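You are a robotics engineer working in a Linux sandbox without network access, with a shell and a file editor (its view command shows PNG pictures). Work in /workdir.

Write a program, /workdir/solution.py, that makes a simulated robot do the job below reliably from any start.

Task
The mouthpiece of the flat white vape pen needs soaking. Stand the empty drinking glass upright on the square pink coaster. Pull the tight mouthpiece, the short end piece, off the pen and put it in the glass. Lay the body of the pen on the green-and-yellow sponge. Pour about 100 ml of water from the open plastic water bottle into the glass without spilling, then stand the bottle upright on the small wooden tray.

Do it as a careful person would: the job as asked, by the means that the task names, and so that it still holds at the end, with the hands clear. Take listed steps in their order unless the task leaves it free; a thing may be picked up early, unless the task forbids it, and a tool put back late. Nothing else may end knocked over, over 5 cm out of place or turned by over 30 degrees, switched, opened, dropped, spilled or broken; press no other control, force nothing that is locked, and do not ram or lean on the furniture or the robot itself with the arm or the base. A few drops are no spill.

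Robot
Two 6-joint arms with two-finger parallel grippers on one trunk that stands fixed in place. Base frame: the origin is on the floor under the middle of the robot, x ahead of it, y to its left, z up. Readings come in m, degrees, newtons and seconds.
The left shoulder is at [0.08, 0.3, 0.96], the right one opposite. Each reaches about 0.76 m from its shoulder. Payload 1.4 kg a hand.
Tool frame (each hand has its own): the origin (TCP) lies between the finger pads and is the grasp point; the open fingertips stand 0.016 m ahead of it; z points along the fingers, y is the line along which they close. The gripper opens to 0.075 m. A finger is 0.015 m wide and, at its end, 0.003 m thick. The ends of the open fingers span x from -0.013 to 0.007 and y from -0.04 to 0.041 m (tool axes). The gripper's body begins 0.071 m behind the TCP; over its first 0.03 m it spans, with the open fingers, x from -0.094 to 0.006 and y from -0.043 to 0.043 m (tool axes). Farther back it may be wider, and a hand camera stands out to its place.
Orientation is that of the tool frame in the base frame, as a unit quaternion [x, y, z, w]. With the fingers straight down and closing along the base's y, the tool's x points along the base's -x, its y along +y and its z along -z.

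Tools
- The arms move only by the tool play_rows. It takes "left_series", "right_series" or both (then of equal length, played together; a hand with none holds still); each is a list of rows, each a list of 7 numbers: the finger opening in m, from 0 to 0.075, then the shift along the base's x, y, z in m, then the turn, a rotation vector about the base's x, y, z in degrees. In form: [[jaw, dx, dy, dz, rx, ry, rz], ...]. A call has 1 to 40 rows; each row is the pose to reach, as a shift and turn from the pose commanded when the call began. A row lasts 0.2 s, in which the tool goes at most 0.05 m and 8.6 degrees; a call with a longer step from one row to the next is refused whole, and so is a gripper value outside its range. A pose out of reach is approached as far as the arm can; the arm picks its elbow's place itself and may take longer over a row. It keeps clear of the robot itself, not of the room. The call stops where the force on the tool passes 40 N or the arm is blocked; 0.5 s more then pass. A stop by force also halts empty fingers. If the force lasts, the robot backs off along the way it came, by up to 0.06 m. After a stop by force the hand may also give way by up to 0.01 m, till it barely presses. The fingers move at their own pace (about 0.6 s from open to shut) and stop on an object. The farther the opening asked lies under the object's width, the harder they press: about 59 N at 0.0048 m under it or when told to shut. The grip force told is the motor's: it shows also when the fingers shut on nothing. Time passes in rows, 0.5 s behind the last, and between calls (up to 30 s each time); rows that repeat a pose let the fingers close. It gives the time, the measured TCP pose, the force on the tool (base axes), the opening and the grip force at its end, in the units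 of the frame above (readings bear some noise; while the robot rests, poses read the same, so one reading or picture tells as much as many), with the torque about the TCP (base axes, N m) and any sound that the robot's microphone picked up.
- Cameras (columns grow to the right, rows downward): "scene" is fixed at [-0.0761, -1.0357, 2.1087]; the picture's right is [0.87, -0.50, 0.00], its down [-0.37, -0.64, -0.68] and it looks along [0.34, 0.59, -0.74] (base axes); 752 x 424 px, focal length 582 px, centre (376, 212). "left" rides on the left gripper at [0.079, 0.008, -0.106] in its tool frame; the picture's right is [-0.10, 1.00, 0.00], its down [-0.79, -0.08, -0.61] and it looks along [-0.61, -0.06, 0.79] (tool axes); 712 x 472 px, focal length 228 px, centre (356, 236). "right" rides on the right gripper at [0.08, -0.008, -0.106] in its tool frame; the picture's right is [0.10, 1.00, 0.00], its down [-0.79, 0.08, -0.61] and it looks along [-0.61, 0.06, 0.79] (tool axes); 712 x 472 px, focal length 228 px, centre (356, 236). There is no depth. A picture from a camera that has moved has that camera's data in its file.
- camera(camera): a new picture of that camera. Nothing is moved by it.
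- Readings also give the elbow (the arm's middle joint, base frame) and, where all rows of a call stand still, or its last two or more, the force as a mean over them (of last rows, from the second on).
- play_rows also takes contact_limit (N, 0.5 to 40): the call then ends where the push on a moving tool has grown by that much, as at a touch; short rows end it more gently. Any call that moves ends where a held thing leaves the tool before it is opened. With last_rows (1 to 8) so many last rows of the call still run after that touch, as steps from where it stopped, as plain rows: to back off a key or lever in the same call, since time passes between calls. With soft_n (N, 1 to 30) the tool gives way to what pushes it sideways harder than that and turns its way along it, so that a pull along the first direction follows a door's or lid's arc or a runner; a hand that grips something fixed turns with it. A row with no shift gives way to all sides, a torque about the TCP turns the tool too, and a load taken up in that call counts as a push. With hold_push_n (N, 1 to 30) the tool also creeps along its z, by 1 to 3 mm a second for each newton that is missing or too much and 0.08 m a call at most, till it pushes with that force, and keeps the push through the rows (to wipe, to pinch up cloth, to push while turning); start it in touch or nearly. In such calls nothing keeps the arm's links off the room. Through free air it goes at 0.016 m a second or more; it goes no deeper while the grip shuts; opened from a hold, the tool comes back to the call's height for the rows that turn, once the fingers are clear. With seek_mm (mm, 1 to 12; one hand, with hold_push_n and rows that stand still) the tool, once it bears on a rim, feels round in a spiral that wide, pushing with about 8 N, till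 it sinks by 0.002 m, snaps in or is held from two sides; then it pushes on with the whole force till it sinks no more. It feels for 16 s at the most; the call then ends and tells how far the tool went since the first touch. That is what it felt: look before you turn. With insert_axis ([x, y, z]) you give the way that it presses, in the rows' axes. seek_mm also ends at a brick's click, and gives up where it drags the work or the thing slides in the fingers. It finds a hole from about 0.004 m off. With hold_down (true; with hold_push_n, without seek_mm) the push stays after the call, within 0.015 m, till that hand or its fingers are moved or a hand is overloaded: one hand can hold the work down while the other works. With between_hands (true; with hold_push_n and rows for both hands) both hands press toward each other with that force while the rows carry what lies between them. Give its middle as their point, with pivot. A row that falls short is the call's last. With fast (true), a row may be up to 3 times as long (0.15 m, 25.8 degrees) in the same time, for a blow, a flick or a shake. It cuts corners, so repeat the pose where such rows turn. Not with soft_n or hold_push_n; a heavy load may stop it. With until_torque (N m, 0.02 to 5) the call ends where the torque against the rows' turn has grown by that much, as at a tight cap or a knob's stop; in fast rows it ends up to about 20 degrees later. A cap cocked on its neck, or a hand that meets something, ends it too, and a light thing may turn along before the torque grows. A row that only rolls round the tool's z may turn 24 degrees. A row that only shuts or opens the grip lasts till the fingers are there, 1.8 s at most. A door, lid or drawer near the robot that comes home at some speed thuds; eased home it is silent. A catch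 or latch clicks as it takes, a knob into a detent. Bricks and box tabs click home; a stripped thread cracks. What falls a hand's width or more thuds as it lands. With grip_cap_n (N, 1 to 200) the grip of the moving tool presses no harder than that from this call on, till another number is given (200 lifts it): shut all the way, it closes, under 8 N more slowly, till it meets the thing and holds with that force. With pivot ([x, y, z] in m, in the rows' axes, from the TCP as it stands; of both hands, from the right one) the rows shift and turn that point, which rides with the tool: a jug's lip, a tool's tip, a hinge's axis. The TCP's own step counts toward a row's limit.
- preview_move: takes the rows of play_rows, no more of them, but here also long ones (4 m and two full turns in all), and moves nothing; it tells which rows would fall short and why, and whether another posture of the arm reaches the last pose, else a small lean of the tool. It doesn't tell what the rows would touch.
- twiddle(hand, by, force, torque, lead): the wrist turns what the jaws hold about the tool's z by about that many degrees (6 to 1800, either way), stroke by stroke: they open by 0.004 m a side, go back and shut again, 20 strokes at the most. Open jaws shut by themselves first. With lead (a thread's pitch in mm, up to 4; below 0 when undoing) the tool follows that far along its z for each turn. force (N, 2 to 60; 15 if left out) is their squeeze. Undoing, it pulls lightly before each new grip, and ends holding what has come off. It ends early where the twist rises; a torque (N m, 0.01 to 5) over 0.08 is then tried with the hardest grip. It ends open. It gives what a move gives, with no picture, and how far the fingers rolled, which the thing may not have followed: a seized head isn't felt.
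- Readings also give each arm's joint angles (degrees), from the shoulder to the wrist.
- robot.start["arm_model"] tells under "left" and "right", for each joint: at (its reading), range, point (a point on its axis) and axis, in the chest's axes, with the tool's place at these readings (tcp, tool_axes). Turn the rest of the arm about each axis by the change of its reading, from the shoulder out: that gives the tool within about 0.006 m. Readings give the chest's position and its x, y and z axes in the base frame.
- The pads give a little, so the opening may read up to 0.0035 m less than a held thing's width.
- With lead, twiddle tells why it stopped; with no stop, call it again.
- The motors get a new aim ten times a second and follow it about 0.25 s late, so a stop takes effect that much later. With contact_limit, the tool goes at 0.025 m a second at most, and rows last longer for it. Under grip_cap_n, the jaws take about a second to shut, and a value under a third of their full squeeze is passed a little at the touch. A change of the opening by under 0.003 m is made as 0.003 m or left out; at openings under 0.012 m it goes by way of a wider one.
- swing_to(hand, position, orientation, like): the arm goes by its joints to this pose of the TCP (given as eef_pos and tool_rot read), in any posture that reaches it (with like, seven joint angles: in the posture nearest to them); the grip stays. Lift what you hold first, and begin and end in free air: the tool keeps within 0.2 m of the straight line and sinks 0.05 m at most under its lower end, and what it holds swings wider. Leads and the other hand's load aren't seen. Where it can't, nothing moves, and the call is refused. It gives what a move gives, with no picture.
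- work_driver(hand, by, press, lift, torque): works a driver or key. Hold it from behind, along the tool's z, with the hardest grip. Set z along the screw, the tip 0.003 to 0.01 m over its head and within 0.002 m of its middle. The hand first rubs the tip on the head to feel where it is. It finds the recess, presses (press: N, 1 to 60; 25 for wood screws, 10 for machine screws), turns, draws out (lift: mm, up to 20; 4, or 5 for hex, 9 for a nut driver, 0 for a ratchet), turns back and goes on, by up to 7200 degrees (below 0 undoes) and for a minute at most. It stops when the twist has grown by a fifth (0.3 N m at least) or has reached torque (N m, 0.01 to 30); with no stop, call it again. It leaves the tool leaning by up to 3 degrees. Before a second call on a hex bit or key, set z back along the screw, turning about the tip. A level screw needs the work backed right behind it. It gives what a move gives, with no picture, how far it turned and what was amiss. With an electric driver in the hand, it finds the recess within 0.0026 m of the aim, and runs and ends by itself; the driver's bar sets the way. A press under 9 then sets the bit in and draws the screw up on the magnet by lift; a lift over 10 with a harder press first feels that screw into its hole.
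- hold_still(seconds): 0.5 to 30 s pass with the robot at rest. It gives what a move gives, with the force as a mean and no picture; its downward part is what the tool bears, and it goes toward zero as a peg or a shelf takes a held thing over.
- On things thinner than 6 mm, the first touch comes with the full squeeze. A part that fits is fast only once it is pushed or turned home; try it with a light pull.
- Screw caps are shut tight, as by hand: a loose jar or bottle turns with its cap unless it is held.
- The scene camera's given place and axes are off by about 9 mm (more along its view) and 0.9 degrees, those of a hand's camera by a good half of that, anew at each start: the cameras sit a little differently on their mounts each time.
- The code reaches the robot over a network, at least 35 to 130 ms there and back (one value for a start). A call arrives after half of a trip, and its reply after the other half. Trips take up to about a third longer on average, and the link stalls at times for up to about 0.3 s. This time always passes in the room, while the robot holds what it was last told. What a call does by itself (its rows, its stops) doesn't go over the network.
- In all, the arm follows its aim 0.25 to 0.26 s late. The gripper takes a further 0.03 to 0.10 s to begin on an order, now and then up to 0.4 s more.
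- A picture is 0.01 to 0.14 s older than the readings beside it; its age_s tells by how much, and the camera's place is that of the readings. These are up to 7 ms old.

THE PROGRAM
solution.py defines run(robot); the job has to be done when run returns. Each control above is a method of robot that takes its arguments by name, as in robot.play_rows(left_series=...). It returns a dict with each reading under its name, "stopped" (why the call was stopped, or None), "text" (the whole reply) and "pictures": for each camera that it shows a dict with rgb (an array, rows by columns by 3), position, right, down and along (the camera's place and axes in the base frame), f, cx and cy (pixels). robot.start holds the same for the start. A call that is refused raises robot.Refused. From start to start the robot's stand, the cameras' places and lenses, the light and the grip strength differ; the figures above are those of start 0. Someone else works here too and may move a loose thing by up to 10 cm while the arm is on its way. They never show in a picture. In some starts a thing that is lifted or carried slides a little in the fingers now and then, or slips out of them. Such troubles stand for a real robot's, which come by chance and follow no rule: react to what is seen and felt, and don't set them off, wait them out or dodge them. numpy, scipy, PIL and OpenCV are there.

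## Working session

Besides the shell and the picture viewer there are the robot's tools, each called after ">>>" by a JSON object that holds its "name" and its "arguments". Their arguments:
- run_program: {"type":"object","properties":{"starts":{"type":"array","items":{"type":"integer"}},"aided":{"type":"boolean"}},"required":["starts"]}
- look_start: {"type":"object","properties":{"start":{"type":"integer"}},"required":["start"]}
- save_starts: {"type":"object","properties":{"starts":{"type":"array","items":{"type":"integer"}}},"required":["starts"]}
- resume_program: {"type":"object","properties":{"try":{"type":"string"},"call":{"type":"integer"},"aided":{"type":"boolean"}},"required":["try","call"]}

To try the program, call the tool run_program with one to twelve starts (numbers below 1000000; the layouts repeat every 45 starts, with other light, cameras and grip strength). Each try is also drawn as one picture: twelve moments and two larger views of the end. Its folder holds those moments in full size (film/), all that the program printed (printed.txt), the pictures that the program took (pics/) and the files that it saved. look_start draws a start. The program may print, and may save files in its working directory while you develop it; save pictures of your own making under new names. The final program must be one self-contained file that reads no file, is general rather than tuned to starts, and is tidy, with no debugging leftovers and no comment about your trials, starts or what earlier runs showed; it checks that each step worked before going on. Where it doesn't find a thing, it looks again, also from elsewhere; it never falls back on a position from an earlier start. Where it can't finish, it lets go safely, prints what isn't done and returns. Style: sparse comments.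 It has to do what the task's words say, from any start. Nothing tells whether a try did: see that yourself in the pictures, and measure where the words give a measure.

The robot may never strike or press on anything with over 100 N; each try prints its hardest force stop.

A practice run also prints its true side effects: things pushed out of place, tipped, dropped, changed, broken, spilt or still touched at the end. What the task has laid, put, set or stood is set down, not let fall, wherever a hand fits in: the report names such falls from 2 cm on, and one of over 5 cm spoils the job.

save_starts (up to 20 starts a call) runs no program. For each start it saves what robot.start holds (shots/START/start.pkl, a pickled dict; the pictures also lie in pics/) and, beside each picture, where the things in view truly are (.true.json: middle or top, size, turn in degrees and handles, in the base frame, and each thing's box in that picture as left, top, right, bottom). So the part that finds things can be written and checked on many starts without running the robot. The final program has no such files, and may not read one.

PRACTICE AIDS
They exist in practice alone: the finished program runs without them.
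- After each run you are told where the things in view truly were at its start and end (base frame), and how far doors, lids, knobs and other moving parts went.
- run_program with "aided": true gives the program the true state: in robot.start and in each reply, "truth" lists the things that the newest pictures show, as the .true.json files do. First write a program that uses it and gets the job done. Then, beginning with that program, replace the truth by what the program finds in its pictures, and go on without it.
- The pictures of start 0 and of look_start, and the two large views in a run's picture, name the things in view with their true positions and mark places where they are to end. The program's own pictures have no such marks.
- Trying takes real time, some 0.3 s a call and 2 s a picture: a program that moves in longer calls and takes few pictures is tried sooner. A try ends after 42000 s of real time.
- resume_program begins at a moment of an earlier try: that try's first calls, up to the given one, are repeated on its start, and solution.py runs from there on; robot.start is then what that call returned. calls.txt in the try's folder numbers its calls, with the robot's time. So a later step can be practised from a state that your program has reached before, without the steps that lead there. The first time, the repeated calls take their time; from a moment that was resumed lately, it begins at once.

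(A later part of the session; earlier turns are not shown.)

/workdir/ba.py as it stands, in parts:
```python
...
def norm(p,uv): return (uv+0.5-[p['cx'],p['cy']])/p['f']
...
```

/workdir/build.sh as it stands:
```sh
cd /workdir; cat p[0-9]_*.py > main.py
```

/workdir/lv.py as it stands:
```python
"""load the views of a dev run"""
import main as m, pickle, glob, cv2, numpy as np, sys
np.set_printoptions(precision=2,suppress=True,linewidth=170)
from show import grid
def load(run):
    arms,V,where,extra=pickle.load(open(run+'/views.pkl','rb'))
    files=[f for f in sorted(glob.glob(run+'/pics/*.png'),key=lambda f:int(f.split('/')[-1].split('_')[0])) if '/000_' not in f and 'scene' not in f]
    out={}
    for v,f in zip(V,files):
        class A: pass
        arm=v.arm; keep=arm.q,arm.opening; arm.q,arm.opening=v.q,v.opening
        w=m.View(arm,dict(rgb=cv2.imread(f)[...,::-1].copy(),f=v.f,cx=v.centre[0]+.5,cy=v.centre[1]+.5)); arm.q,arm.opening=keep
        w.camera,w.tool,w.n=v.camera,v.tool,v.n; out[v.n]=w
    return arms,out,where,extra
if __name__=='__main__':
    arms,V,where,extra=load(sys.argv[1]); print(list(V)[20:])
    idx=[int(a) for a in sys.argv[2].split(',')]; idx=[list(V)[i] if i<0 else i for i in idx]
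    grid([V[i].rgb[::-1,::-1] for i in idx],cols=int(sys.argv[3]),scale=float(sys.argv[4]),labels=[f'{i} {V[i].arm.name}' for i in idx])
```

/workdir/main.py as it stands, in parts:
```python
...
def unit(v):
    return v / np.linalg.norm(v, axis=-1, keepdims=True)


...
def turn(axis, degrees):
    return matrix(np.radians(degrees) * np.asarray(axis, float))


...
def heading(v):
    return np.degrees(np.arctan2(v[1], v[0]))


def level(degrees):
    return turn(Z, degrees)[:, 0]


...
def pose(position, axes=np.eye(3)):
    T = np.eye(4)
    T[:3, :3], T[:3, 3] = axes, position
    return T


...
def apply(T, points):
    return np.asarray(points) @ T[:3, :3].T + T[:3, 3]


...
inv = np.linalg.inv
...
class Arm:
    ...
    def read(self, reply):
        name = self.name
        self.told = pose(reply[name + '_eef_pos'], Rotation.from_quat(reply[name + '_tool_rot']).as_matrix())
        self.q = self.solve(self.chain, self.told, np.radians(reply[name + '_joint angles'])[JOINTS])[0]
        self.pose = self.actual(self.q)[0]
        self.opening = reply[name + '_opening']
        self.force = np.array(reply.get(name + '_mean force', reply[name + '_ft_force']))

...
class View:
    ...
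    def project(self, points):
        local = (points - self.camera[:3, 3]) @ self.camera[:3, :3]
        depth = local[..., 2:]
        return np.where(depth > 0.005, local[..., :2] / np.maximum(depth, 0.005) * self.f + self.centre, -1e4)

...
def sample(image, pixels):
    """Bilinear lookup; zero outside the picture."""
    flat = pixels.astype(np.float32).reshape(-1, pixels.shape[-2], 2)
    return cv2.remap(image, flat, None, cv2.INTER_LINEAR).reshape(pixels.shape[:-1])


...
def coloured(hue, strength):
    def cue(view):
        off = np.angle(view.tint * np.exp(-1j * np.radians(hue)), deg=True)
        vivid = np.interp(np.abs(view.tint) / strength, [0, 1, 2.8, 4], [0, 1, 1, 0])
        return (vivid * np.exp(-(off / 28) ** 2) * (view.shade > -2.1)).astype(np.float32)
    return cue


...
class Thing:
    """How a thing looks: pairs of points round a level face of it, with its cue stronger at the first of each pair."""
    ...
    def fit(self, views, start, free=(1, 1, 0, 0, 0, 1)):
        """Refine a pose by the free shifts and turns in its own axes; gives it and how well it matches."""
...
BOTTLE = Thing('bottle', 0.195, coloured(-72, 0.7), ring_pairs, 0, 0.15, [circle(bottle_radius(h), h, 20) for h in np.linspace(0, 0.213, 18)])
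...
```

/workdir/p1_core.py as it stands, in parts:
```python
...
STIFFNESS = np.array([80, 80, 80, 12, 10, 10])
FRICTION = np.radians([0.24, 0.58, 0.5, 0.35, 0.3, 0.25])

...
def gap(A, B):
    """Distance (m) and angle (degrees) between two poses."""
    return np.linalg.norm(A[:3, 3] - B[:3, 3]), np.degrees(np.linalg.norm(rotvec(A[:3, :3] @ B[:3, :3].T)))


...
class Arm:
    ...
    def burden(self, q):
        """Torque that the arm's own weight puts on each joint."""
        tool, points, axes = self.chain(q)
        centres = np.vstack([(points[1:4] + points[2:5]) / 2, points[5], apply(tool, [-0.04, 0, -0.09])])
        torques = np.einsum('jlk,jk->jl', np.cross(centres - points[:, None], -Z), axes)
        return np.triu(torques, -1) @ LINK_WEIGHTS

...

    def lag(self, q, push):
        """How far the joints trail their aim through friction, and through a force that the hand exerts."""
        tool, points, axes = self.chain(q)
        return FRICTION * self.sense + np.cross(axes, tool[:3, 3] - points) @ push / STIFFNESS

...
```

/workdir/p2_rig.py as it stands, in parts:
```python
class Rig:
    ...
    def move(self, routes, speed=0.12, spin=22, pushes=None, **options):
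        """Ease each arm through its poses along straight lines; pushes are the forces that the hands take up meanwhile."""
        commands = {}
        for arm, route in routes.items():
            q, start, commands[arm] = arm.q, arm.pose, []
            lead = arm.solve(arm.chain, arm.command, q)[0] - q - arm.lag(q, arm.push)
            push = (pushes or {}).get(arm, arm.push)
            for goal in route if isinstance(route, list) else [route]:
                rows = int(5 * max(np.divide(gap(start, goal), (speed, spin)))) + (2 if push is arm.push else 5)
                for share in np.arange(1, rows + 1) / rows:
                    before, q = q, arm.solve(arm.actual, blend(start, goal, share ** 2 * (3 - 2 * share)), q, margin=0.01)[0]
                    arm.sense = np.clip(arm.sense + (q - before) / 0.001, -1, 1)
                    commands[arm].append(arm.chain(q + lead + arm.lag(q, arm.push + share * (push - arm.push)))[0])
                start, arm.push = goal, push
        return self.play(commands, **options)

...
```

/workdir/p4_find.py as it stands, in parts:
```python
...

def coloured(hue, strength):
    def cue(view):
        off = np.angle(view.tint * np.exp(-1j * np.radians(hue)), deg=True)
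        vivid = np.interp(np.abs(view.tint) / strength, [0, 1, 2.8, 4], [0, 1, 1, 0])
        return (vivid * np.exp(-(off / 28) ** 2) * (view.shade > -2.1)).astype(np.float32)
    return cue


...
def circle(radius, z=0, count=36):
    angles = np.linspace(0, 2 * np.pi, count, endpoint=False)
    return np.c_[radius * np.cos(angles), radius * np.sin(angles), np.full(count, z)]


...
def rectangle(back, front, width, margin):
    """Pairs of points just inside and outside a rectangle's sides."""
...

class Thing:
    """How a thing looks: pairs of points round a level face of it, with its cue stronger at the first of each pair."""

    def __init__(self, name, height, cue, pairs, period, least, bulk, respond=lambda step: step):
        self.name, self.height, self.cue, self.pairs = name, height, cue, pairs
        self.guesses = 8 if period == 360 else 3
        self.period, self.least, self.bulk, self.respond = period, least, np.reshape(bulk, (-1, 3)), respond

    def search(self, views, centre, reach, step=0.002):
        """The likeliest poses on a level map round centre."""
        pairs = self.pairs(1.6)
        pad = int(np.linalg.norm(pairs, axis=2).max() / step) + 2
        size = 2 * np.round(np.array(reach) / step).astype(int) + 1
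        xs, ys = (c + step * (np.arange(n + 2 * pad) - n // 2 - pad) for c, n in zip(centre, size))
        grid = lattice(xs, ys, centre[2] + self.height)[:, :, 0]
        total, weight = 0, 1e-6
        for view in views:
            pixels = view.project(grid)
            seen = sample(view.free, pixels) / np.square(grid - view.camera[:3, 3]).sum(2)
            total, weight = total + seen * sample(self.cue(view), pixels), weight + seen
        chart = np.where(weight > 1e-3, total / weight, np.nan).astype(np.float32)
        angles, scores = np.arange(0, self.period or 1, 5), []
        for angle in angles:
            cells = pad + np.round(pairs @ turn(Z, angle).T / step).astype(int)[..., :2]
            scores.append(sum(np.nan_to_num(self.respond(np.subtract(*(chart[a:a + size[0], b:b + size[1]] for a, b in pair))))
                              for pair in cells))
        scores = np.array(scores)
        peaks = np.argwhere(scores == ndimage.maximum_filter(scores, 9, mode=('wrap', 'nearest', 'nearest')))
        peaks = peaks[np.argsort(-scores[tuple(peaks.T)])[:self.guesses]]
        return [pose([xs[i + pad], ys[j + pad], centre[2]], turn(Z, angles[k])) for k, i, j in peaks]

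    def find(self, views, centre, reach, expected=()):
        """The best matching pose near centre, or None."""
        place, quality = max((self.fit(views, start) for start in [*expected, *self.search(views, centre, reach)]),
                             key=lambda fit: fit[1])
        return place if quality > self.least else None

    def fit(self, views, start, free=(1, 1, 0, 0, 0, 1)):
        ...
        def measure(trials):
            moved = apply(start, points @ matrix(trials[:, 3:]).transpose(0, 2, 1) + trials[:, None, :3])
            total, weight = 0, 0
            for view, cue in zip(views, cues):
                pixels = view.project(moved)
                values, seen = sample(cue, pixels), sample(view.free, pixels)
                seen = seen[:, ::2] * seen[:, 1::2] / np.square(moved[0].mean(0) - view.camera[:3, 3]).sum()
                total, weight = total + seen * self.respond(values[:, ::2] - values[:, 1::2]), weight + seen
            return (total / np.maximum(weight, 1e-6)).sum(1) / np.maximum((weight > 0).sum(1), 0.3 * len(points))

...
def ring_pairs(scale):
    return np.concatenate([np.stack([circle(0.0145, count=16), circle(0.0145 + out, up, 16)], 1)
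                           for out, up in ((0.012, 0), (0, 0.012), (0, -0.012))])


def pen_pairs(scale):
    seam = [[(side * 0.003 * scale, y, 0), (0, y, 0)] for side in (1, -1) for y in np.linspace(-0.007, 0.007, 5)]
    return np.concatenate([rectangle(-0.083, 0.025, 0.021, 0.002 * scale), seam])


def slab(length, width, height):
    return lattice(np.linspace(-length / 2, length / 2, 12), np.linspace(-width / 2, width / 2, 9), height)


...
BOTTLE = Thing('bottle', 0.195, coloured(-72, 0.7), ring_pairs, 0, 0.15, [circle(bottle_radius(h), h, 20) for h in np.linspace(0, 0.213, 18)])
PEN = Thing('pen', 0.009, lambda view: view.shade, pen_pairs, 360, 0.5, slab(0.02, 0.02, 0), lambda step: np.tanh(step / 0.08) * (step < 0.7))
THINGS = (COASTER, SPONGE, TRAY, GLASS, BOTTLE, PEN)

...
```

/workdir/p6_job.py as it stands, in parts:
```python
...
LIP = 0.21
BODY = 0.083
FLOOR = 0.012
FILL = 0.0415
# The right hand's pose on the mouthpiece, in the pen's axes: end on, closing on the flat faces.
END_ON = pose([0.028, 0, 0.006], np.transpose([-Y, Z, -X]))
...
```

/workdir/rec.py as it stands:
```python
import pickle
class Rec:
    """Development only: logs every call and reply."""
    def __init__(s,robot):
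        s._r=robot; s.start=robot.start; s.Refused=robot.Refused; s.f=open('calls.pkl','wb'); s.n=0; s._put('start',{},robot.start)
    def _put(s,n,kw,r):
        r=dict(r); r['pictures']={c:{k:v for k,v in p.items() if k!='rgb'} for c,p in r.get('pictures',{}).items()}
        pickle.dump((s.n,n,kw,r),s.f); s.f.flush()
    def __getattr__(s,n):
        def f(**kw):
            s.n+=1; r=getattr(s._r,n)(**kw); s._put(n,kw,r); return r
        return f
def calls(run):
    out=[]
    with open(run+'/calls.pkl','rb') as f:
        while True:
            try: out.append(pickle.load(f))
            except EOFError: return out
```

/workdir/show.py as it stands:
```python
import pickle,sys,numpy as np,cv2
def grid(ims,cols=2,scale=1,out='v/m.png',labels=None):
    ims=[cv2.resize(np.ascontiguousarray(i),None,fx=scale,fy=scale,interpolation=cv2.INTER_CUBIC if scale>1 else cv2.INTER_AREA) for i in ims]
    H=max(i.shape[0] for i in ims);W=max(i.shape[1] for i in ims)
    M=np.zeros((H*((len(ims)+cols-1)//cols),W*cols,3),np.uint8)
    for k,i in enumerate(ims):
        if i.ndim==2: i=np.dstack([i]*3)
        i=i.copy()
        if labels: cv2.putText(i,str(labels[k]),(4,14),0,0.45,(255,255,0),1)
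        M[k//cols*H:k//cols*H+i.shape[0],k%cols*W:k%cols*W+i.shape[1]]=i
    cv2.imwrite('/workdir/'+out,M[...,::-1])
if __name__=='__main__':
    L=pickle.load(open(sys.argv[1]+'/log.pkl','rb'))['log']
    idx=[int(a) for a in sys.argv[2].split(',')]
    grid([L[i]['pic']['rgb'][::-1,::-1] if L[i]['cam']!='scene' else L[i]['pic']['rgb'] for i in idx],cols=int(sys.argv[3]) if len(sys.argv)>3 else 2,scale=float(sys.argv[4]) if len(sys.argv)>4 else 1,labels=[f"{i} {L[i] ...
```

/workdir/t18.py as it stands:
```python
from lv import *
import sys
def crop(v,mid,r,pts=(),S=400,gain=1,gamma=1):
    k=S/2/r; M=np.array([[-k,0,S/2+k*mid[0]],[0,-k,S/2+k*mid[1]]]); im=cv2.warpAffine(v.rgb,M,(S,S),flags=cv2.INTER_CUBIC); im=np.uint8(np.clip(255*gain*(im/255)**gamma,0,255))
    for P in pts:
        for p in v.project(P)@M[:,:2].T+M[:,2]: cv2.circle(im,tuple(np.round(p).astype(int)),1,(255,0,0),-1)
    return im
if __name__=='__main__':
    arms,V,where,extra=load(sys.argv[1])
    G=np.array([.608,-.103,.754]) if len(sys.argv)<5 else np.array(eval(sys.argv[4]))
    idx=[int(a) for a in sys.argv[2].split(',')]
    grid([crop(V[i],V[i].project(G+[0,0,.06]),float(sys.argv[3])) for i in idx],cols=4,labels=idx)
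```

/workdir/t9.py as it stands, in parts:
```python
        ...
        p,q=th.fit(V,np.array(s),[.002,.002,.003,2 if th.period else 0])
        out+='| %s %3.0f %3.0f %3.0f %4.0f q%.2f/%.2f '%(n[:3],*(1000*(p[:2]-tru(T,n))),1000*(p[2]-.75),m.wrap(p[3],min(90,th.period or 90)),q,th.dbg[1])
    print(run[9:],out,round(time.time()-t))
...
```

```bash
cd /workdir && for s in 5 8 11; do echo == $s; grep "find pen" runs/015_start$s/log.txt | cut -c1-90 | head -7; done; echo == 12; grep "find bottle" runs/015_start12/log.txt | cut -c1-90| head -8; for s in 0 1 4; do echo == $s; grep -E "pour|still" runs/015_start$s/log.txt | awk '{printf "%s%s:%s ", ($2=="still"?"S":""),$3,$4}' | cut -c100-; echo; done
cat > hold.py <<'EOF'
import sys,pickle,numpy as np, main as m
from rec import calls
np.set_printoptions(precision=0,suppress=True,linewidth=200)
def track(run):
    c=calls(run); arms=pickle.load(open(run+'/views.pkl','rb'))[0]; last={}
    for n,name,kw,r in c:
        if 'left_eef_pos' not in r: continue
        for a in arms:
            a.read(r)
            if r[a.name+'_grasp_force']<5: last.pop(a.name,None); continue
            for t in r.get('truth',[]):
                if t['name'] in('drinking glass','vape pen','vape mouthpiece','water bottle'):
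                    p=1000*m.apply(m.inv(a.pose),t['centre'])
                    if abs(p[1])<45 and np.linalg.norm(p)<85 and not(t['name']=='vape mouthpiece' and a.name=='left') and not(t['name']=='vape pen' and a.name=='right'):
                        k=last.get(a.name)
                        if k is None or np.linalg.norm(p-k)>3: print(n,a.name[0],t['name'][-6:],p,'tilt',t.get('tilt'),'o%.1f'%(1000*a.opening),end=' | '); last[a.name]=p
        if r.get('stopped'): print(n,r['stopped'][:70],end=' | ')
    print()
for run in sys.argv[1:]: print(run,end=' '); track(run)
EOF
python hold.py runs/015_start{0,1,2,4,12}
```

```text
== 5
[29] find pen 20 (544 265 749 h-22) [0.78, 0.63, 0.42, 0.33]
[54] find pen 1 (439 237 749 h-176) [0.66, 0.61, 0.56, 0.56]
[60] find pen 3 (545 265 749 h-22) [0.9, 0.74, 0.7, 0.68]
[62] find pen 1 (547 265 749 h-22) [0.71, 0.71, 0.64, 0.59]
[64] find pen 1 (572 264 749 h-118) [0.67, 0.59, 0.57, 0.56]
[70] find pen 3 (545 265 749 h-21) [0.87, 0.69, 0.65, 0.4]
[72] find pen 1 (546 265 749 h-22) [0.66, 0.63, 0.56, 0.55]
== 8
[29] find pen 20 (545 215 750 h-22) [0.67, 0.63, 0.44, 0.43]
== 11
[29] find pen 20 (446 215 750 h-22) [0.83, 0.66, 0.2, 0.19]
[53] find pen 1 (355 168 750 h89) [0.75, 0.66, 0.66, 0.55]
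[59] find pen 3 (446 215 750 h-22) [0.92, 0.74, 0.72, 0.66]
[61] find pen 1 (355 168 750 h89) [0.82, 0.64, 0.58, 0.57]
[67] find pen 3 (446 215 750 h-22) [0.93, 0.75, 0.73, 0.69]
[69] find pen 1 (355 168 750 h89) [0.82, 0.64, 0.57, 0.56]
[75] find pen 3 (446 215 750 h-22) [0.94, 0.76, 0.73, 0.69]
== 12
[29] find bottle 20 (673 -312 749 h0) [0.47, 0.17, 0.15]
[141] find bottle 1 (661 -311 749 h0) [0.43, 0.42, 0.15, 0.04]
[147] find bottle 3 (676 -311 749 h0) [0.55, 0.17, 0.16]
[149] find bottle 1 (660 -311 749 h0) [0.42, 0.41, 0.17, 0.02]
[155] find bottle 3 (676 -309 749 h0) [0.54, 0.17, 0.16]
[157] find bottle 1 (662 -310 749 h0) [0.41, 0.16, 0.02, 0.02]
[163] find bottle 3 (676 -310 749 h0) [0.54, 0.17, 0.16]
[165] find bottle 1 (660 -312 749 h0) [0.44, 0.14, 0.02, 0.01]
== 0
79.6:4.0 81.6:4.0 83.6:4.0 85.6:10.5 87.6:21.5 87.6:29.5 87.6:39.0 87.6:42.0 S43.0: 

== 1
79.6:4.0 81.6:4.0 83.6:4.0 85.6:9.0 87.6:14.5 87.6:23.5 87.6:27.0 87.6:30.5 87.6:31.0 88.6:31.0 89.6:36.5 89.6:40.5 S43.0: 

== 4
79.6:4.0 81.6:4.0 83.6:19.0 83.6:21.0 83.6:22.0 84.6:26.0 84.6:30.5 84.6:28.5 85.6:32.0 85.6:31.5 86.6:33.5 86.6:38.5 86.6:45.5 S45.5: 

runs/015_start0 50 r  glass [ 19. -34.  32.] tilt 1 o5.3 | 74 l pe pen [11. -1.  1.] tilt 90 o20.5 | 87 r hpiece [ 0.  0. 20.] tilt 76 o10.6 | 89 l pe pen [ 9. -0.  4.] tilt 76 o20.5 | 96 l pe pen [12. -2.  2.] tilt 95 o20.5 | 97 r hpiece [-2. -2. 19.] tilt 41 o10.6 | 101 r  glass [30. -1. 37.] tilt 0 o10.6 | 101 r hpiece [-4. -1. 19.] tilt 40 o10.6 | 102 r  glass [12. -2. 16.] tilt 0 o10.6 | 102 r hpiece [-4.  0. 20.] tilt 40 o10.6 | 109 l pe pen [12.  1.  2.] tilt 91 o20.5 | 113 l pe pen [12. -2.  4.] tilt 100 o20.5 | 121 l pe pen [13.  2.  2.] tilt 90 o20.5 | 123 l pe pen [12. -2.  4.] tilt 99 o20.5 | 131 l pe pen [13.  2.  2.] tilt 91 o20.5 |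 133 l pe pen [13. -1.  4.] tilt 100 o20.5 | 141 l pe pen [13.  2.  2.] tilt 90 o20.5 | 161 r bottle [-16.   2.  -9.] tilt 0 o57.8 | 163 r bottle [-13.   1.  -8.] tilt 1 o57.8 | 167 r bottle [-11.  -3. -11.] tilt 40 o57.8 | 191 r bottle [-9. -2. -9.] tilt 80 o57.8 | 207 r bottle [-13.  -3. -10.] tilt 76 o57.8 | 211 r bottle [-15.   0.  -8.] tilt 1 o57.8 | 213 r bottle [-12.   1.  -8.] tilt 0 o57.8 | 215 r bottle [-13.  -2.  -8.] tilt 0 o57.8 | 217 r bottle [-15.   1.  -7.] tilt 0 o57.8 | 
runs/015_start1 37 r  glass [ 21. -35.  27.] tilt 4 o5.8 | 46 r  glass [ 21. -38.  24.] tilt 4 o5.8 | 47 r  glass [ 22. -35.  25.] tilt 4 o5.8 | 83 l pe pen [9. 1. 2.] tilt 90 o20.9 | 89 l pe pen [11. -0.  0.] tilt 77 o20.9 | 99 r hpiece [ 1.  3. 22.] tilt 77 o11.0 | 102 l pe pen [ 8. -1.  3.] tilt 77 o20.9 | 106 l pe pen [11.  0.  2.] tilt 86 o20.9 | 109 l pe pen [15. -0.  3.] tilt 93 o20.9 | 110 r hpiece [-3.  1. 18.] tilt 46 o11.0 | 114 r  glass [35.  3. 35.] tilt 0 o11.0 | 114 r hpiece [-4.  2. 18.] tilt 45 o11.0 | 115 r  glass [34. -1. 35.] tilt 0 o11.0 | 115 r hpiece [-4. -2. 18.] tilt 45 o11.0 | 116 r  glass [33.  1. 35.] tilt 0 o11.0 | 116 r hpiece [-3.  2. 18.] tilt 45 o11.0 | 117 r  glass [36.  1. 38.] tilt 0 o11.0 | 117 r hpiece [-4. -1. 18.] tilt 45 o11.0 | 118 r  glass [26.  3. 23.] tilt 0 o11.0 | 118 r hpiece [-4.  1. 18.] tilt 46 o11.0 | 119 r  glass [17. -0. 19.] tilt 0 o11.0 | 119 r hpiece [-5. -1. 18.] tilt 45 o11.0 | 120 r  glass [19.  3. 18.] tilt 0 o11.0 | 120 r hpiece [-4.  2. 17.] tilt 45 o11.0 | 121 r  glass [19. -0. 19.] tilt 0 o11.0 | 121 r hpiece [-4. -2. 18.] tilt 45 o11.0 | 128 l pe pen [13.  3.  0.] tilt 91 o20.9 | 149 r bottle [-10.   2. -14.] tilt 0 o56.5 | 155 r bottle [ -5.  -2. -15.] tilt 40 o56.5 | 175 r bottle [ -3.  -4. -16.] tilt 76 o56.5 | 203 r bottle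 [ -7.  -3. -16.] tilt 78 o56.5 | 207 r bottle [ -9.   2. -12.] tilt 1 o56.3 | 209 r bottle [ -6.   1. -14.] tilt 1 o56.3 | 
runs/015_start2 37 r  glass [ 19. -34.  26.] tilt 3 o5.7 | 40 stopped in row 6 (right hand): the held thing left the tool; the comma | 
runs/015_start4 37 r  glass [ 19. -33.  31.] tilt 1 o5.6 | 40 r  glass [  8. -34.  24.] tilt 2 o5.6 | 42 r  glass [ 21. -31.  28.] tilt 2 o5.6 | 43 r  glass [ 21. -35.  30.] tilt 1 o5.6 | 44 r  glass [ 21. -32.  29.] tilt 1 o5.6 | 45 r  glass [ 23. -35.  30.] tilt 2 o5.6 | 46 r  glass [ 21. -32.  30.] tilt 1 o5.6 | 61 l pe pen [-0.  1. 10.] tilt 90 o21.2 | 74 r hpiece [ 1.  2. 18.] tilt 76 o11.0 | 77 l pe pen [-2. -1. 12.] tilt 76 o21.0 | 82 l pe pen [ 2.  1. 10.] tilt 84 o21.0 | 86 r hpiece [-0. -0. 15.] tilt 42 o11.0 | 98 r  glass [33.  2. 31.] tilt 0 o11.0 | 98 r hpiece [-1.  2. 16.] tilt 41 o11.0 | 99 r  glass [17. -1. 11.] tilt 0 o11.0 | 99 r hpiece [-1. -0. 17.] tilt 41 o11.0 | 108 l pe pen [ 1.  4. 10.] tilt 90 o21.0 | 110 l pe pen [ 1.  1. 12.] tilt 90 o21.0 | 111 l pe pen [ 1.  4. 10.] tilt 90 o21.0 | 112 l pe pen [ 1.  0. 11.] tilt 90 o21.0 | 115 l pe pen [ 1.  4. 10.] tilt 89 o21.0 | 130 r bottle [-12.   3. -11.] tilt 0 o57.2 | 132 r bottle [ -9.   2. -11.] tilt 1 o56.8 | 136 r bottle [ -7.  -1. -12.] tilt 40 o57.0 | 190 r bottle [-10.   2.  -9.] tilt 1 o56.8 | 192 r bottle [ -8.   2. -12.] tilt 0 o56.8 | 
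runs/015_start12 37 r  glass [ 26. -32.  27.] tilt 1 o6.5 | 81 l pe pen [7. 1. 6.] tilt 90 o20.9 | 94 r hpiece [ 1.  1. 18.] tilt 76 o11.2 | 96 l pe pen [ 7. -1.  8.] tilt 76 o20.9 | 98 r hpiece [ 3.  2. 20.] tilt 76 o11.2 | 100 l pe pen [ 3. -1.  9.] tilt 76 o20.9 | 101 l pe pen [ 8. -0.  7.] tilt 84 o20.9 | 105 r hpiece [ 1. -0. 17.] tilt 41 o10.8 | 107 r hpiece [-2. -1. 14.] tilt 42 o10.8 | 109 r  glass [26.  5. 39.] tilt 0 o10.8 | 109 r hpiece [ 2.  3. 17.] tilt 40 o10.8 | 110 r  glass [27.  3. 37.] tilt 0 o10.8 | 110 r hpiece [ 2.  0. 17.] tilt 40 o10.8 | 111 r  glass [25.  3. 37.] tilt 0 o10.8 | 111 r hpiece [ 2.  2. 18.] tilt 40 o10.8 | 112 r  glass [29.  3. 40.] tilt 0 o10.8 | 112 r hpiece [ 2. -0. 18.] tilt 40 o10.8 | 113 r  glass [14.  5. 22.] tilt 0 o10.8 | 113 r hpiece [ 1.  2. 17.] tilt 40 o10.8 | 114 r  glass [14.  0. 19.] tilt 0 o10.8 | 114 r hpiece [ 0. -1. 17.] tilt 41 o10.8 | 115 r  glass [13.  4. 19.] tilt 0 o10.8 | 115 r hpiece [ 1.  3. 17.] tilt 41 o10.8 | 116 r  glass [13.  1. 20.] tilt 0 o10.8 | 116 r hpiece [ 1.  0. 17.] tilt 41 o10.8 | 125 l pe pen [7. 4. 6.] tilt 90 o20.9 | 127 l pe pen [8. 0. 6.] tilt 90 o20.9 | 130 l pe pen [9. 3. 7.] tilt 90 o20.9 | 131 l pe pen [7. 0. 6.] tilt 90 o20.9 | 132 l pe pen [7. 3. 6.] tilt 90 o20.9 | 
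```

```bash
cd /workdir && cat > t22.py <<'EOF'
import sys,pickle,numpy as np, main as m
from rec import calls
np.set_printoptions(precision=0,suppress=True,linewidth=200)
for s,(a,b) in ((4,(33,49)),(11,(33,50)),(2,(37,40))):
    run=f'runs/015_start{s}'; c=calls(run); arms=pickle.load(open(run+'/views.pkl','rb'))[0]; R=arms[1]; print(run)
    for n,name,kw,r in c[a:b+1]:
        if name=='camera': continue
        R.read(r); t=[t for t in r['truth'] if t['name']=='drinking glass']
        if t: print(n,1000*R.pose[:3,3],'glass',1000*np.array(t[0]['centre']),t[0]['tilt'],'o%.1f'%(1000*R.opening),'p%.0f'%np.degrees(np.arccos(-R.pose[2,2])),r['right_grasp_force'])
EOF
python t22.py; grep -h -E "find (glass|coaster)" runs/015_start{4,11}/log.txt | cut -c1-50 | head -14
cat > t23.py <<'EOF'
from lv import *
from t18 import crop
ims=[]
for s,ns,P in ((5,(54,62,64),(.547,.266)),(11,(53,),(.447,.216)),(0,(),0)):
    if not ns: continue
    arms,V,where,extra=load(f'runs/015_start{s}')
    T=m.pose([*P,.75],m.turn(m.Z,-22))
    for n in ns: ims.append(crop(V[n],V[n].project(m.apply(T,[-.03,0,0])),90,S=420))
grid(ims,cols=4)
EOF
python t23.py
```

```text
runs/015_start4
33 [ 503. -232.  881.] glass [ 530. -270.  796.] 0 o40.0 p37 0.2
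35 [ 521. -234.  830.] glass [ 530. -270.  796.] 0 o40.0 p36 0.0
37 [ 523. -234.  831.] glass [ 528. -270.  797.] 1 o5.6 p36 29.5
38 [ 520. -235.  851.] glass [ 523. -270.  816.] 1 o5.6 p35 29.6
40 [ 639. -111.  865.] glass [ 655. -144.  843.] 2 o5.6 p36 30.0
42 [ 642. -116.  837.] glass [ 650. -149.  804.] 2 o5.6 p36 29.3
43 [ 638. -113.  835.] glass [ 648. -150.  801.] 1 o5.6 p36 30.3
44 [ 640. -116.  840.] glass [ 648. -149.  806.] 1 o5.6 p36 30.8
45 [ 641. -114.  842.] glass [ 649. -151.  807.] 2 o5.6 p36 29.7
46 [ 642. -116.  836.] glass [ 651. -149.  802.] 1 o5.6 p37 30.0
47 [ 638. -117.  835.] glass [ 647. -150.  801.] 1 o5.6 p36 29.9
48 [ 642. -116.  836.] glass [ 647. -151.  800.] 0 o29.6 p37 0.0
49 [ 568. -129.  941.] glass [ 647. -151.  800.] 0 o29.6 p38 0.0
runs/015_start11
33 [ 406. -233.  878.] glass [ 430. -270.  796.] 0 o40.0 p30 0.0
35 [ 421. -234.  830.] glass [ 430. -270.  796.] 0 o40.0 p30 0.0
37 [ 420. -235.  828.] glass [ 425. -271.  797.] 3 o5.9 p30 27.9
38 [ 421. -234.  855.] glass [ 425. -270.  823.] 2 o5.9 p30 27.9
40 [ 540. -112.  862.] glass [ 552. -147.  833.] 2 o5.9 p31 28.5
42 [ 540. -117.  840.] glass [ 552. -150.  811.] 3 o5.9 p30 28.6
43 [ 542. -114.  841.] glass [ 554. -149.  812.] 3 o5.9 p30 28.4
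44 [ 541. -116.  838.] glass [ 553. -150.  809.] 3 o5.9 p30 28.4
45 [ 538. -116.  838.] glass [ 550. -151.  809.] 3 o5.9 p30 28.1
46 [ 540. -118.  836.] glass [ 552. -150.  807.] 2 o5.9 p30 28.2
47 [ 538. -117.  830.] glass [ 549. -150.  801.] 3 o5.9 p29 28.7
48 [ 538. -118.  830.] glass [ 549. -152.  800.] 0 o29.8 p29 0.1
49 [ 480. -127.  950.] glass [ 549. -152.  800.] 0 o29.8 p31 0.1
runs/015_start2
37 [ 470. -134.  827.] glass [ 481. -169.  797.] 3 o5.7 p36 27.2
38 [ 470. -135.  850.] glass [ 480. -170.  819.] 3 o5.7 p36 27.7
40 [535. -78. 870.] glass [ 514. -121.  796.] 0 o0.0 p39 42.0
[29] find coaster 20 (655 -150 749 h-0) [0.67, 0.1
[29] find glass 20 (528 -270 749 h0) [0.53, 0.12, 
[32] find glass 1 (528 -269 749 h0) [0.6, 0.6, 0.1
[34] find glass 1 (529 -272 749 h0) [0.65, 0.65, 0
[50] find glass 1 (644 -150 753 h0) [0.67, 0.15, 0
[87] find glass 1 (644 -151 753 h0) [0.76, 0.14, 0
[93] find glass 3 (649 -151 749 h0) [0.55, 0.1, 0.
[95] find glass 1 (649 -150 749 h0) [0.69, 0.69, 0
[97] find glass 1 (651 -150 749 h0) [0.53, 0.53, 0
[104] find glass 1 (650 -150 749 h0) [0.5, 0.5, 0.
[29] find coaster 20 (557 -150 750 h0) [0.68, 0.13
[29] find glass 20 (429 -271 750 h0) [0.77, 0.06, 
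[32] find glass 1 (428 -271 750 h0) [0.75, 0.75, 0
[34] find glass 1 (429 -272 750 h0) [0.84, 0.84, 0
```

View /workdir/v/m.png

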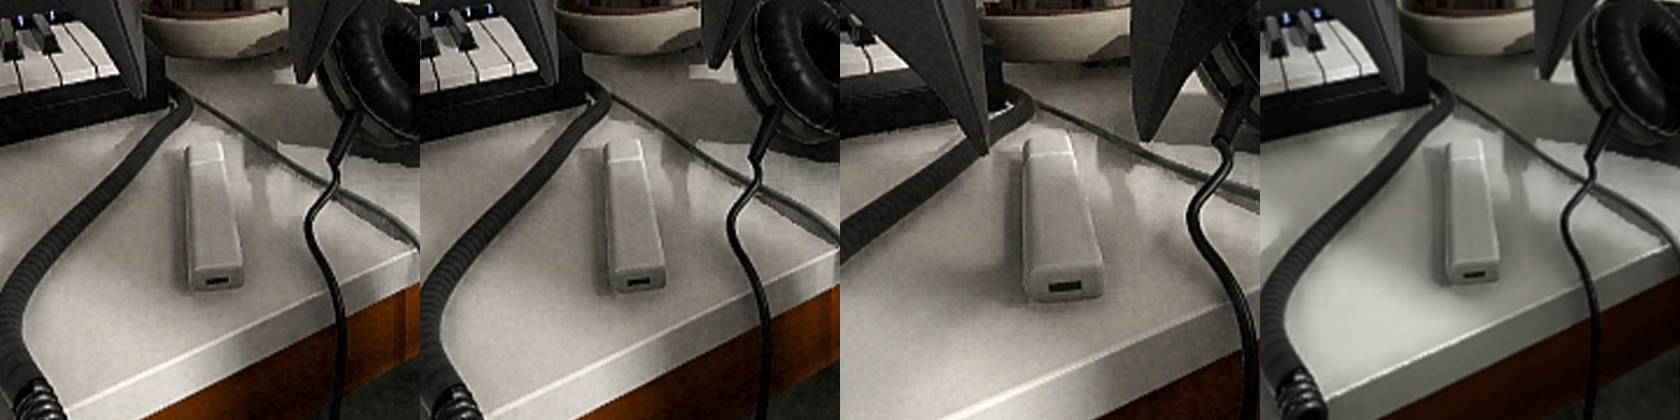

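```bash
cd /workdir
cat > t24.py <<'EOF'
from lv import *
arms,V,where,extra=load('runs/015_start8')
cl=extra['clutter']; P=where['pen']
loc=m.apply(m.inv(P),cl); near=loc[(np.abs(loc[:,1])<.06)&(loc[:,0]>-.25)&(loc[:,0]<.03)]
print(len(near),(1000*near[::max(1,len(near)//12)]).round().astype(int).tolist())
# bottle geometry from survey views
green=m.coloured(222,.6)
def band(h,r):
    def pairs(s):
        sides=[[(-.004,sd*(r-.002),z),(-.004,sd*(r+.002),z)] for sd in(1,-1) for z in np.linspace(h+.003,h+.012,5)]
        rim=[[(*(r*m.level(a))[:2],h+.002),(*(r*m.level(a))[:2],h-.002)] for a in range(130,231,10)]
        return np.array(sides+rim)
    return m.Thing('b',0,green,pairs,0,0,[0,0,0])
for run,B in (('015_start12',(.67,-.31)),('015_start1',(.67,-.26)),('014_start3',(.62,-.26))):
    arms,V,where,extra=load('runs/'+run); S=list(V.values())[:20]
    T,q=m.BOTTLE.fit(S,where['bottle'] if '12' in run else m.pose([*B,.75]),(1,1,1,0,0,0)); print(run,'ring',1000*(T[:3,3]-[*B,.75]),round(q,2))
    dz=[]
    for v in S:
        st=m.pose(T[:3,3],m.turn(m.Z,m.heading(T[:3,3]-v.camera[:3,3])))
        U,q=band(.056,.0315).fit([v],st,(0,1,1,0,0,0))
        if q>.35: dz.append(1000*(U-T)[2,3])
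    print(' band dz',np.round(dz,1))
    n=[n for n,v in V.items() if v.arm.name=='right' and v.opening>.07 and n>100][0]; v=V[n]
    px=v.project(np.array([[*B,.75+.063]])-.03*m.unit(np.array([*B,.813])-v.camera[:3,3])); t=v.tint[int(px[0,1]),int(px[0,0])-15:int(px[0,0])+15:6]; print(' tint',np.angle(t,deg=True).round(),np.abs(t), v.shade[int(px[0,1]),int(px[0,0])-15:int(px[0,0])+15:6])
    st=m.pose([*B,.75],m.turn(m.Z,m.heading(np.array([*B,0])-v.camera[:3,3])))
    for r in(.030,.031,.032,.033):
        U,q=band(.056,r).fit([v],st,(0,1,1,0,0,0)); print('  r',r,round(q,2),1000*(U-st)[:3,3],end='')
    print()
EOF
python t24.py
```

```text
20 [[-33, 22, 118], [-26, 25, 118], [-24, 43, 110], [-14, 38, 110], [-17, 46, 110], [-20, 53, 110], [-4, 34, 94], [-7, 41, 102], [-10, 49, 102], [-13, 56, 102], [1, 44, 94], [-2, 52, 86], [-2, 52, 94], [-5, 59, 94], [11, 40, 86], [8, 47, 86], [5, 55, 86], [28, 20, 78], [13, 58, 78], [23, 53, 70]]
015_start12 ring [-0.38 -1.28  1.16] 0.52
 band dz [3.5 2.7 3.1 4.6 2.5]
 tint [-140. -141. -155. -141. -141.] [0.48 0.57 0.1  1.03 1.01] [-0.66 -0.74  0.24 -0.83 -0.87]
  r 0.03 0.71 [ 0.01 -1.9   4.69]  r 0.031 0.79 [ 0.01 -2.19  4.85]  r 0.032 0.79 [ 0.01 -1.88  4.9 ]  r 0.033 0.6 [ 0.   -1.02  5.2 ]
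015_start1 ring [ 0.83 -0.98 -2.24] 0.54
 band dz [  4.    1.5   2.5   3.9 -10.3   2.5   3.6   1. ]
 tint [-139. -140. -141. -141. -141.] [0.99 0.96 0.93 0.95 1.04] [-0.94 -0.81 -0.74 -0.77 -0.92]
  r 0.03 0.74 [ 0.19 -1.72  0.22]  r 0.031 0.77 [ 0.2  -1.81  0.4 ]  r 0.032 0.65 [ 0.23 -2.11  0.51]  r 0.033 0.5 [-0.05  0.45  2.03]
014_start3 ring [ 2.4  -1.95  0.  ] 0.48
 band dz [3.6 1.7 2.5]
 tint [-137. -140. -141. -144. -142.] [0.76 0.75 0.31 0.28 1.05] [-0.91 -0.68 -0.23 -0.12 -0.86]
  r 0.03 0.7 [ 0.07 -0.55  4.2 ]  r 0.031 0.68 [ 0.04 -0.28  4.38]  r 0.032 0.53 [ 0.08 -0.64  4.39]  r 0.033 0.47 [-0.22  1.75  5.16]
```

```bash
cd /workdir && cat > t25.py <<'EOF'
import pickle,glob,numpy as np
np.set_printoptions(precision=2,suppress=True,linewidth=200)
for run in ('015_start0','015_start1','015_start4','015_start12'):
  L=pickle.load(open(f'runs/{run}/lag.pkl','rb'))
  for name in('left','right'):
    R=[l for l in L if l[1]==name and not l[7]]
    q=np.array([l[2] for l in R]); lag=np.degrees(np.array([l[3]-l[2] for l in R])); s=np.array([l[4] for l in R]); b=np.array([l[5] for l in R]); free=np.array([not l[6].any() for l in R])
    big=np.abs(np.degrees(np.diff(q,axis=0,prepend=q[:1])))>1
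    out=[]
    for j in range(6):
        k=free&big[:,j]&(np.abs(s[:,j])>.99)
        A=np.c_[s[k,j],np.ones(k.sum()),b[k,j]-b[k,j].mean(),s[k,j]*(np.abs(b[k,j])-np.abs(b[k,j]).mean())][:,:(4 if j in(1,2) else 3 if j==3 else 2)]
        c=np.linalg.lstsq(A,lag[k,j],rcond=None)[0]; out.append('%s~%.2f'%(c,np.std(A@c-lag[k,j])))
    print(run[4:],name[0],*out)
print(b.min(0),b.max(0))
EOF
python t25.py
```

```text
start0 l [ 0.26 -0.02]~0.06 [ 0.8  -0.1  -0.02  0.06]~0.19 [ 0.37 -0.14 -0.11  0.13]~0.41 [ 0.42 -0.24  0.03]~0.34 [ 0.35 -0.05]~0.16 [ 0.33 -0.01]~0.13
start0 r [0.25 0.05]~0.06 [ 0.71 -0.01 -0.02  0.05]~0.18 [ 0.36 -0.05  0.12 -0.05]~0.31 [ 0.35 -0.13 -0.06]~0.36 [0.27 0.1 ]~0.18 [ 0.28 -0.02]~0.16
start1 l [0.24 0.01]~0.11 [ 0.66 -0.03 -0.05  0.03]~0.21 [ 0.44 -0.13  0.   -0.03]~0.38 [ 0.25 -0.15 -0.54]~0.21 [ 0.41 -0.04]~0.16 [ 0.26 -0.02]~0.18
start1 r [0.26 0.03]~0.09 [0.62 0.01 0.01 0.04]~0.23 [ 0.41 -0.21 -0.25  0.12]~0.32 [0.48 0.05 0.05]~0.39 [0.31 0.1 ]~0.15 [ 0.14 -0.03]~0.17
start4 l [0.18 0.07]~0.14 [ 0.66 -0.11 -0.04  0.03]~0.16 [ 0.32 -0.07 -0.11 -0.1 ]~0.30 [ 0.39 -0.24 -0.45]~0.29 [0.4 0.1]~0.18 [0.33 0.11]~0.21
start4 r [0.22 0.01]~0.09 [ 0.69 -0.14 -0.01  0.05]~0.25 [ 0.41  0.01  0.01 -0.12]~0.40 [ 0.27 -0.27  0.03]~0.33 [ 0.37 -0.05]~0.18 [0.28 0.01]~0.22
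start12 l [0.2  0.06]~0.11 [ 0.67 -0.12  0.    0.07]~0.13 [ 0.5  -0.06 -0.22 -0.18]~0.32 [ 0.47 -0.13  0.07]~0.32 [0.35 0.07]~0.13 [0.34 0.07]~0.14
start12 r [0.2  0.04]~0.11 [ 0.67 -0.06 -0.    0.06]~0.17 [ 0.41 -0.15 -0.16  0.01]~0.35 [ 0.5  -0.03 -0.1 ]~0.29 [ 0.38 -0.01]~0.18 [0.29 0.06]~0.16
[ 0.    4.72  4.74  0.28 -0.24 -0.02] [ 0.   14.09  6.57  1.59  0.36  0.01]
```

```bash
cd /workdir && cat > t26.py <<'EOF'
import pickle,glob,numpy as np
np.set_printoptions(precision=2,suppress=True,linewidth=200)
F=np.array([.23,.26,.22,.33,.33,.25]); D=[]
for f in glob.glob('runs/015_*/lag.pkl'):
  L=pickle.load(open(f,'rb'))
  for name in('left','right'):
    R=[l for l in L if l[1]==name and not l[7]]
    for a,b in zip(R,R[1:]):
        if a[6].any() or b[6].any(): continue
        fa,fb=(F+.045*np.abs(x[5]) for x in(a,b))
        D.append([np.degrees(b[2]-a[2]),np.degrees(a[3]-a[2])-fa*a[4],np.degrees(b[3]-b[2]),fb,a[4],b[4]])
D=np.array(D)
for j in range(6):
    dq,ra,lb,fb,sa,sb=D[:,:,j].T; out=[]
    for lo,hi in((.05,.5),(.5,3),(3,200)):
        k=(np.abs(dq)>lo)&(np.abs(dq)<hi)&(np.abs(sb)>.99)&(np.abs(lb)<2)&(np.abs(ra)<1.5)
        A=np.c_[fb*sb,ra,np.ones(len(ra))][k]; c=np.linalg.lstsq(A,lb[k],rcond=None)[0]
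        out.append('n%d %s ~%.2f (b1 %.2f b0 %.2f)'%(k.sum(),c,np.std(A@c-lb[k]),np.std((lb-fb*sb-ra)[k]),np.std((lb-fb*sb)[k])))
    print(j,*out)
EOF
python t26.py
```

```text
0 n52 [0.66 0.38 0.01] ~0.07 (b1 0.14 b0 0.10) n60 [1.   0.25 0.01] ~0.09 (b1 0.11 b0 0.09) n261 [0.98 0.05 0.01] ~0.12 (b1 0.17 b0 0.12)
1 n35 [0.89 0.28 0.04] ~0.30 (b1 0.36 b0 0.32) n42 [0.8  0.26 0.02] ~0.21 (b1 0.31 b0 0.27) n314 [ 0.98  0.07 -0.05] ~0.22 (b1 0.33 b0 0.22)
2 n34 [ 1.    0.36 -0.  ] ~0.27 (b1 0.33 b0 0.29) n71 [ 0.73  0.08 -0.13] ~0.30 (b1 0.49 b0 0.33) n283 [ 0.87 -0.01 -0.1 ] ~0.37 (b1 0.54 b0 0.37)
3 n19 [ 1.31  0.45 -0.  ] ~0.45 (b1 0.52 b0 0.49) n73 [ 0.81  0.16 -0.08] ~0.35 (b1 0.51 b0 0.36) n289 [ 1.17 -0.03 -0.11] ~0.34 (b1 0.51 b0 0.34)
4 n54 [ 0.77  0.5  -0.02] ~0.16 (b1 0.21 b0 0.20) n86 [0.7  0.24 0.02] ~0.17 (b1 0.31 b0 0.20) n245 [1.16 0.18 0.  ] ~0.17 (b1 0.25 b0 0.18)
5 n48 [ 0.93  0.22 -0.02] ~0.14 (b1 0.18 b0 0.14) n76 [ 1.06 -0.06  0.02] ~0.16 (b1 0.29 b0 0.17) n251 [ 1.23 -0.04  0.02] ~0.18 (b1 0.26 b0 0.18)
```

```bash
cd /workdir && python - <<'EOF'
s=open('p1_core.py').read()
s=s.replace("FRICTION = np.radians([0.24, 0.58, 0.5, 0.35, 0.3, 0.25])","FRICTION = np.radians([0.23, 0.25, 0.17, 0.33, 0.33, 0.27])")
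s=s.replace('''    def lag(self, q, push):''','''    def friction(self, q):
        return FRICTION + 0.0008 * np.abs(self.burden(q))

    def lag(self, q, push):''').replace("return FRICTION * self.sense + np.cross","return self.friction(q) * self.sense + np.cross")
open('p1_core.py','w').write(s)
s=open('p2_rig.py').read()
s=s.replace('''            push = (pushes or {})''','''            lead -= np.clip(0.7 * lead, -0.8 * arm.friction(q), 0.8 * arm.friction(q))
            push = (pushes or {})''')
open('p2_rig.py','w').write(s)
s=open('p4_find.py').read()
s=s.replace("least, bulk, respond=lambda step: step):","least, bulk, contrast=1):")
s=s.replace("self.period, self.least, self.bulk, self.respond = period, least, np.reshape(bulk, (-1, 3)), respond","""self.period, self.least, self.bulk = period, least, np.reshape(bulk, (-1, 3))
        self.contrast = np.broadcast_to(contrast, len(pairs(1))).astype(np.float32)""")
s=s.replace('''            scores.append(sum(np.nan_to_num(self.respond(np.subtract(*(chart[a:a + size[0], b:b + size[1]] for a, b in pair))))
                              for pair in cells))''','''            steps = (np.subtract(*(chart[a:a + size[0], b:b + size[1]] for a, b in pair)) for pair in cells)
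            scores.append(sum(np.nan_to_num(respond(step, contrast)) for step, contrast in zip(steps, self.contrast)))''')
s=s.replace("total, weight = total + seen * self.respond(values[:, ::2] - values[:, 1::2]), weight + seen","total, weight = total + seen * respond(values[:, ::2] - values[:, 1::2], self.contrast), weight + seen")
s=s.replace("class Thing:",'''def respond(step, contrast):
    """How well a step in a cue fits the contrast expected: it saturates, and far too strong a step is something else."""
    return np.tanh(step / contrast) * (step < 9 * contrast)


class Thing:''')
a=s.index("def pen_pairs"); b=s.index("def slab")
s=s[:a]+'''def label_pairs(scale):
    """The neck ring and the label's green band, seen along x."""
    sides = [[(-0.004, side * 0.029, z), (-0.004, side * 0.033, z)] for side in (1, -1) for z in np.linspace(0.062, 0.071, 8)]
    hem = [[0.031 * level(angle) + z * Z for z in (0.061, 0.057)] for angle in np.linspace(130, 230, 20)]
    return np.concatenate([ring_pairs(scale) + 0.195 * Z, sides, hem])


def pen_thing(name, front):
    """White on white, so its faint outline is backed by the dark charging port at its rear."""
    port = [[(-BODY, y + aside, up - 0.003), (-BODY, y, -0.003)] for y in np.linspace(-0.003, 0.003, 5)
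            for aside, up in ((0, 0.0035), (0, -0.0035), (np.copysign(0.008, y) - y, 0))]
    contrast = [0.08] * len(rectangle(-BODY, front, 0.021, 0)) + [0.3] * len(port)
    return Thing(name, 0.009, lambda view: view.shade, lambda s: np.concatenate([rectangle(-BODY, front, 0.021, 0.002 * s), port]),
                 360, 0.45, slab(BODY, 0.022, 0.012) - BODY / 2 * X, contrast)


'''+s[b:]
a=s.index("PEN = Thing("); b=s.index("THINGS =")
s=s[:a]+'''LABEL = Thing('label', 0, lambda view: BOTTLE.cue(view) + coloured(-141, 0.6)(view), label_pairs, 0, 0.2, [])
PEN, PEN_BODY = pen_thing('pen', 0.025), pen_thing('body of the pen', 0)
'''+s[b:]
s=s.replace("def coloured(hue","BODY = 0.083\n\n\ndef coloured(hue")
s+='''

def holds_mouthpiece(view, foot):
    """Whether something white lies on the glass's floor, over the pink of the coaster."""
    pixels = view.project(foot + np.array([circle(radius, 0.015) for radius in np.linspace(0.004, 0.028, 9)]))
    pink = sample((view.tint * np.exp(-1j * np.radians(20))).real.astype(np.float32), pixels)
    shade, seen = sample(view.shade, pixels), sample(view.free, pixels) > 0
    white = (pink < 0.4 * np.percentile(pink[seen], 75)) & (shade > np.percentile(shade[seen], 25) + 0.2)
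    return white[seen].mean()
'''
open('p4_find.py','w').write(s)
s=open('p6_job.py').read().replace("BODY = 0.083\n","")
open('p6_job.py','w').write(s)
EOF
sh build.sh; cat > t27.py <<'EOF'
from lv import *
from rec import calls
import re
np.set_printoptions(precision=0)
for run in ('015_start0','015_start1','015_start4','015_start5','015_start8','015_start11','015_start12'):
    arms,V,where,extra=load('runs/'+run); c=calls('runs/'+run); log=open(f'runs/{run}/log.txt').read(); tab=extra['table']
    T0={t['name']:np.array(t['centre']) for n in range(0,30) for t in c[n][3].get('truth',[])}
    seam=(T0['vape pen']*12.5+T0['vape mouthpiece']*41.5)/54; P=m.pose([*seam[:2],tab],m.turn(m.Z,-22))
    print(run,'pen',end=' ')
    S=list(V.values())[:20]
    for views,centre,reach in [(S,[.58,0,tab],[.25,.55])]+[([V[int(n)]],P[:3,3],[.12,.12]) for n in re.findall(r'\[(\d+)\] find pen 1',log)[:3]]:
        F=[m.PEN.fit(views,s) for s in [P]*(len(views)==1)+m.PEN.search(views,centre,reach)]
        good=[f for f in F if m.gap(f[0],P)[0]<.012 and m.gap(f[0],P)[1]<10]; bad=max([f[1] for f in F if not any(f is g for g in good)]+[0]); g=max(good,key=lambda f:f[1]) if good else (P,0)
        print('%.2f/%.2f'%(g[1],bad),1000*(m.inv(P)@g[0])[:2,3],'%.0f'%(m.heading(g[0][:3,0])+22),end=' ')
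    print('\n   bottle',end=' ')
    for n in re.findall(r'\[(\d+)\] find bottle 1',log)[:2]:
        v=V[int(n)]; B=np.r_[T0['water bottle'][:2],tab]; U=m.BOTTLE.find([v],B,[.12,.12]); 
        W,q=m.LABEL.fit([v],m.pose(U[:3,3],m.turn(m.Z,m.heading(B-v.camera[:3,3]))),(1,1,1,0,0,0)); print(1000*(U[:3,3]-B),1000*(W[:3,3]-B),'%.2f'%q,end=' ')
    G=[t for t in c[-1][3]['truth'] if 'glass' in t['name']]
    if 'glass' in where:
        ns=[int(n) for n in re.findall(r'\[(\d+)\] find glass 1',log)]; print(' white',[round(float(m.holds_mouthpiece(V[n],np.r_[where['glass'][:2,3],tab+.004])),2) for n in ns[-3:]],end=' ')
    print('mouth z',[t['centre'][2] for n in range(len(c)) for t in c[n][3].get('truth',[]) if 'mouth' in t['name']][-1])
EOF
python t27.py
```

```text
015_start0 pen 0.71/0.53 [-1. -1.] 0 0.93/0.58 [ 1. -1.] -1 0.93/0.81 [ 4. -4.] -1 
   bottle [-7. -1.  0.] [-0. -2.  3.] 0.36 [-3. -2.  0.] [-0. -2.  2.] 0.44  white [0.0, 0.01, 0.06] mouth z 0.783
015_start1 pen 0.71/0.50 [-3. -3.] -0 0.87/0.61 [-2. -1.] -0 0.85/0.67 [-3. -8.] -5 0.80/0.60 [-2. -1.] -0 
   bottle [ 4. -2.  0.] [ 8. -1.  2.] 0.44 [ 5. -2.  0.] [ 0. -2. -3.] 0.55  white [0.02, 0.03, 0.28] mouth z 0.794
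015_start4 pen 0.77/0.53 [-2. -2.] -0 0.96/0.62 [-1. -2.] -1 0.93/0.83 [ 0. -4.] -0 
   bottle [ 1. -2.  0.] [-1. -2. -1.] 0.39 [ 1. -3.  0.] [-0. -3. -1.] 0.47  white [0.0, 0.0, 0.29] mouth z 0.777
015_start5 pen 0.74/0.54 [-2. -2.] 0 0.83/0.72 [-1. -2.] -0 0.90/0.61 [ 0. -2.] -0 0.78/0.79 [ 2. -4.] -0 
   bottle  white [0.04, 0.08, 0.0] mouth z 0.756
015_start8 pen 0.59/0.44 [-2. -3.] -1 
   bottle  white [0.16, 0.21, 0.0] mouth z 0.756
015_start11 pen 0.70/0.46 [-1. -3.] -0 0.88/0.60 [ 2. -2.] -1 0.86/0.62 [ 2. -3.] -1 0.84/0.60 [ 1. -3.] -1 
   bottle  white [0.0, 0.0, 0.0] mouth z 0.756
015_start12 pen 0.66/0.53 [-0. -2.] -1 0.91/0.75 [ 1. -1.] -1 0.91/0.80 [ 1. -2.] -1 0.92/0.73 [ 2. -2.] -1 
   bottle [-10.  -1.   0.] [-3. -2.  3.] 0.47 [-10.  -1.   0.] [-3. -1.  3.] 0.47  white [0.01, 0.0, 0.14] mouth z 0.778
```

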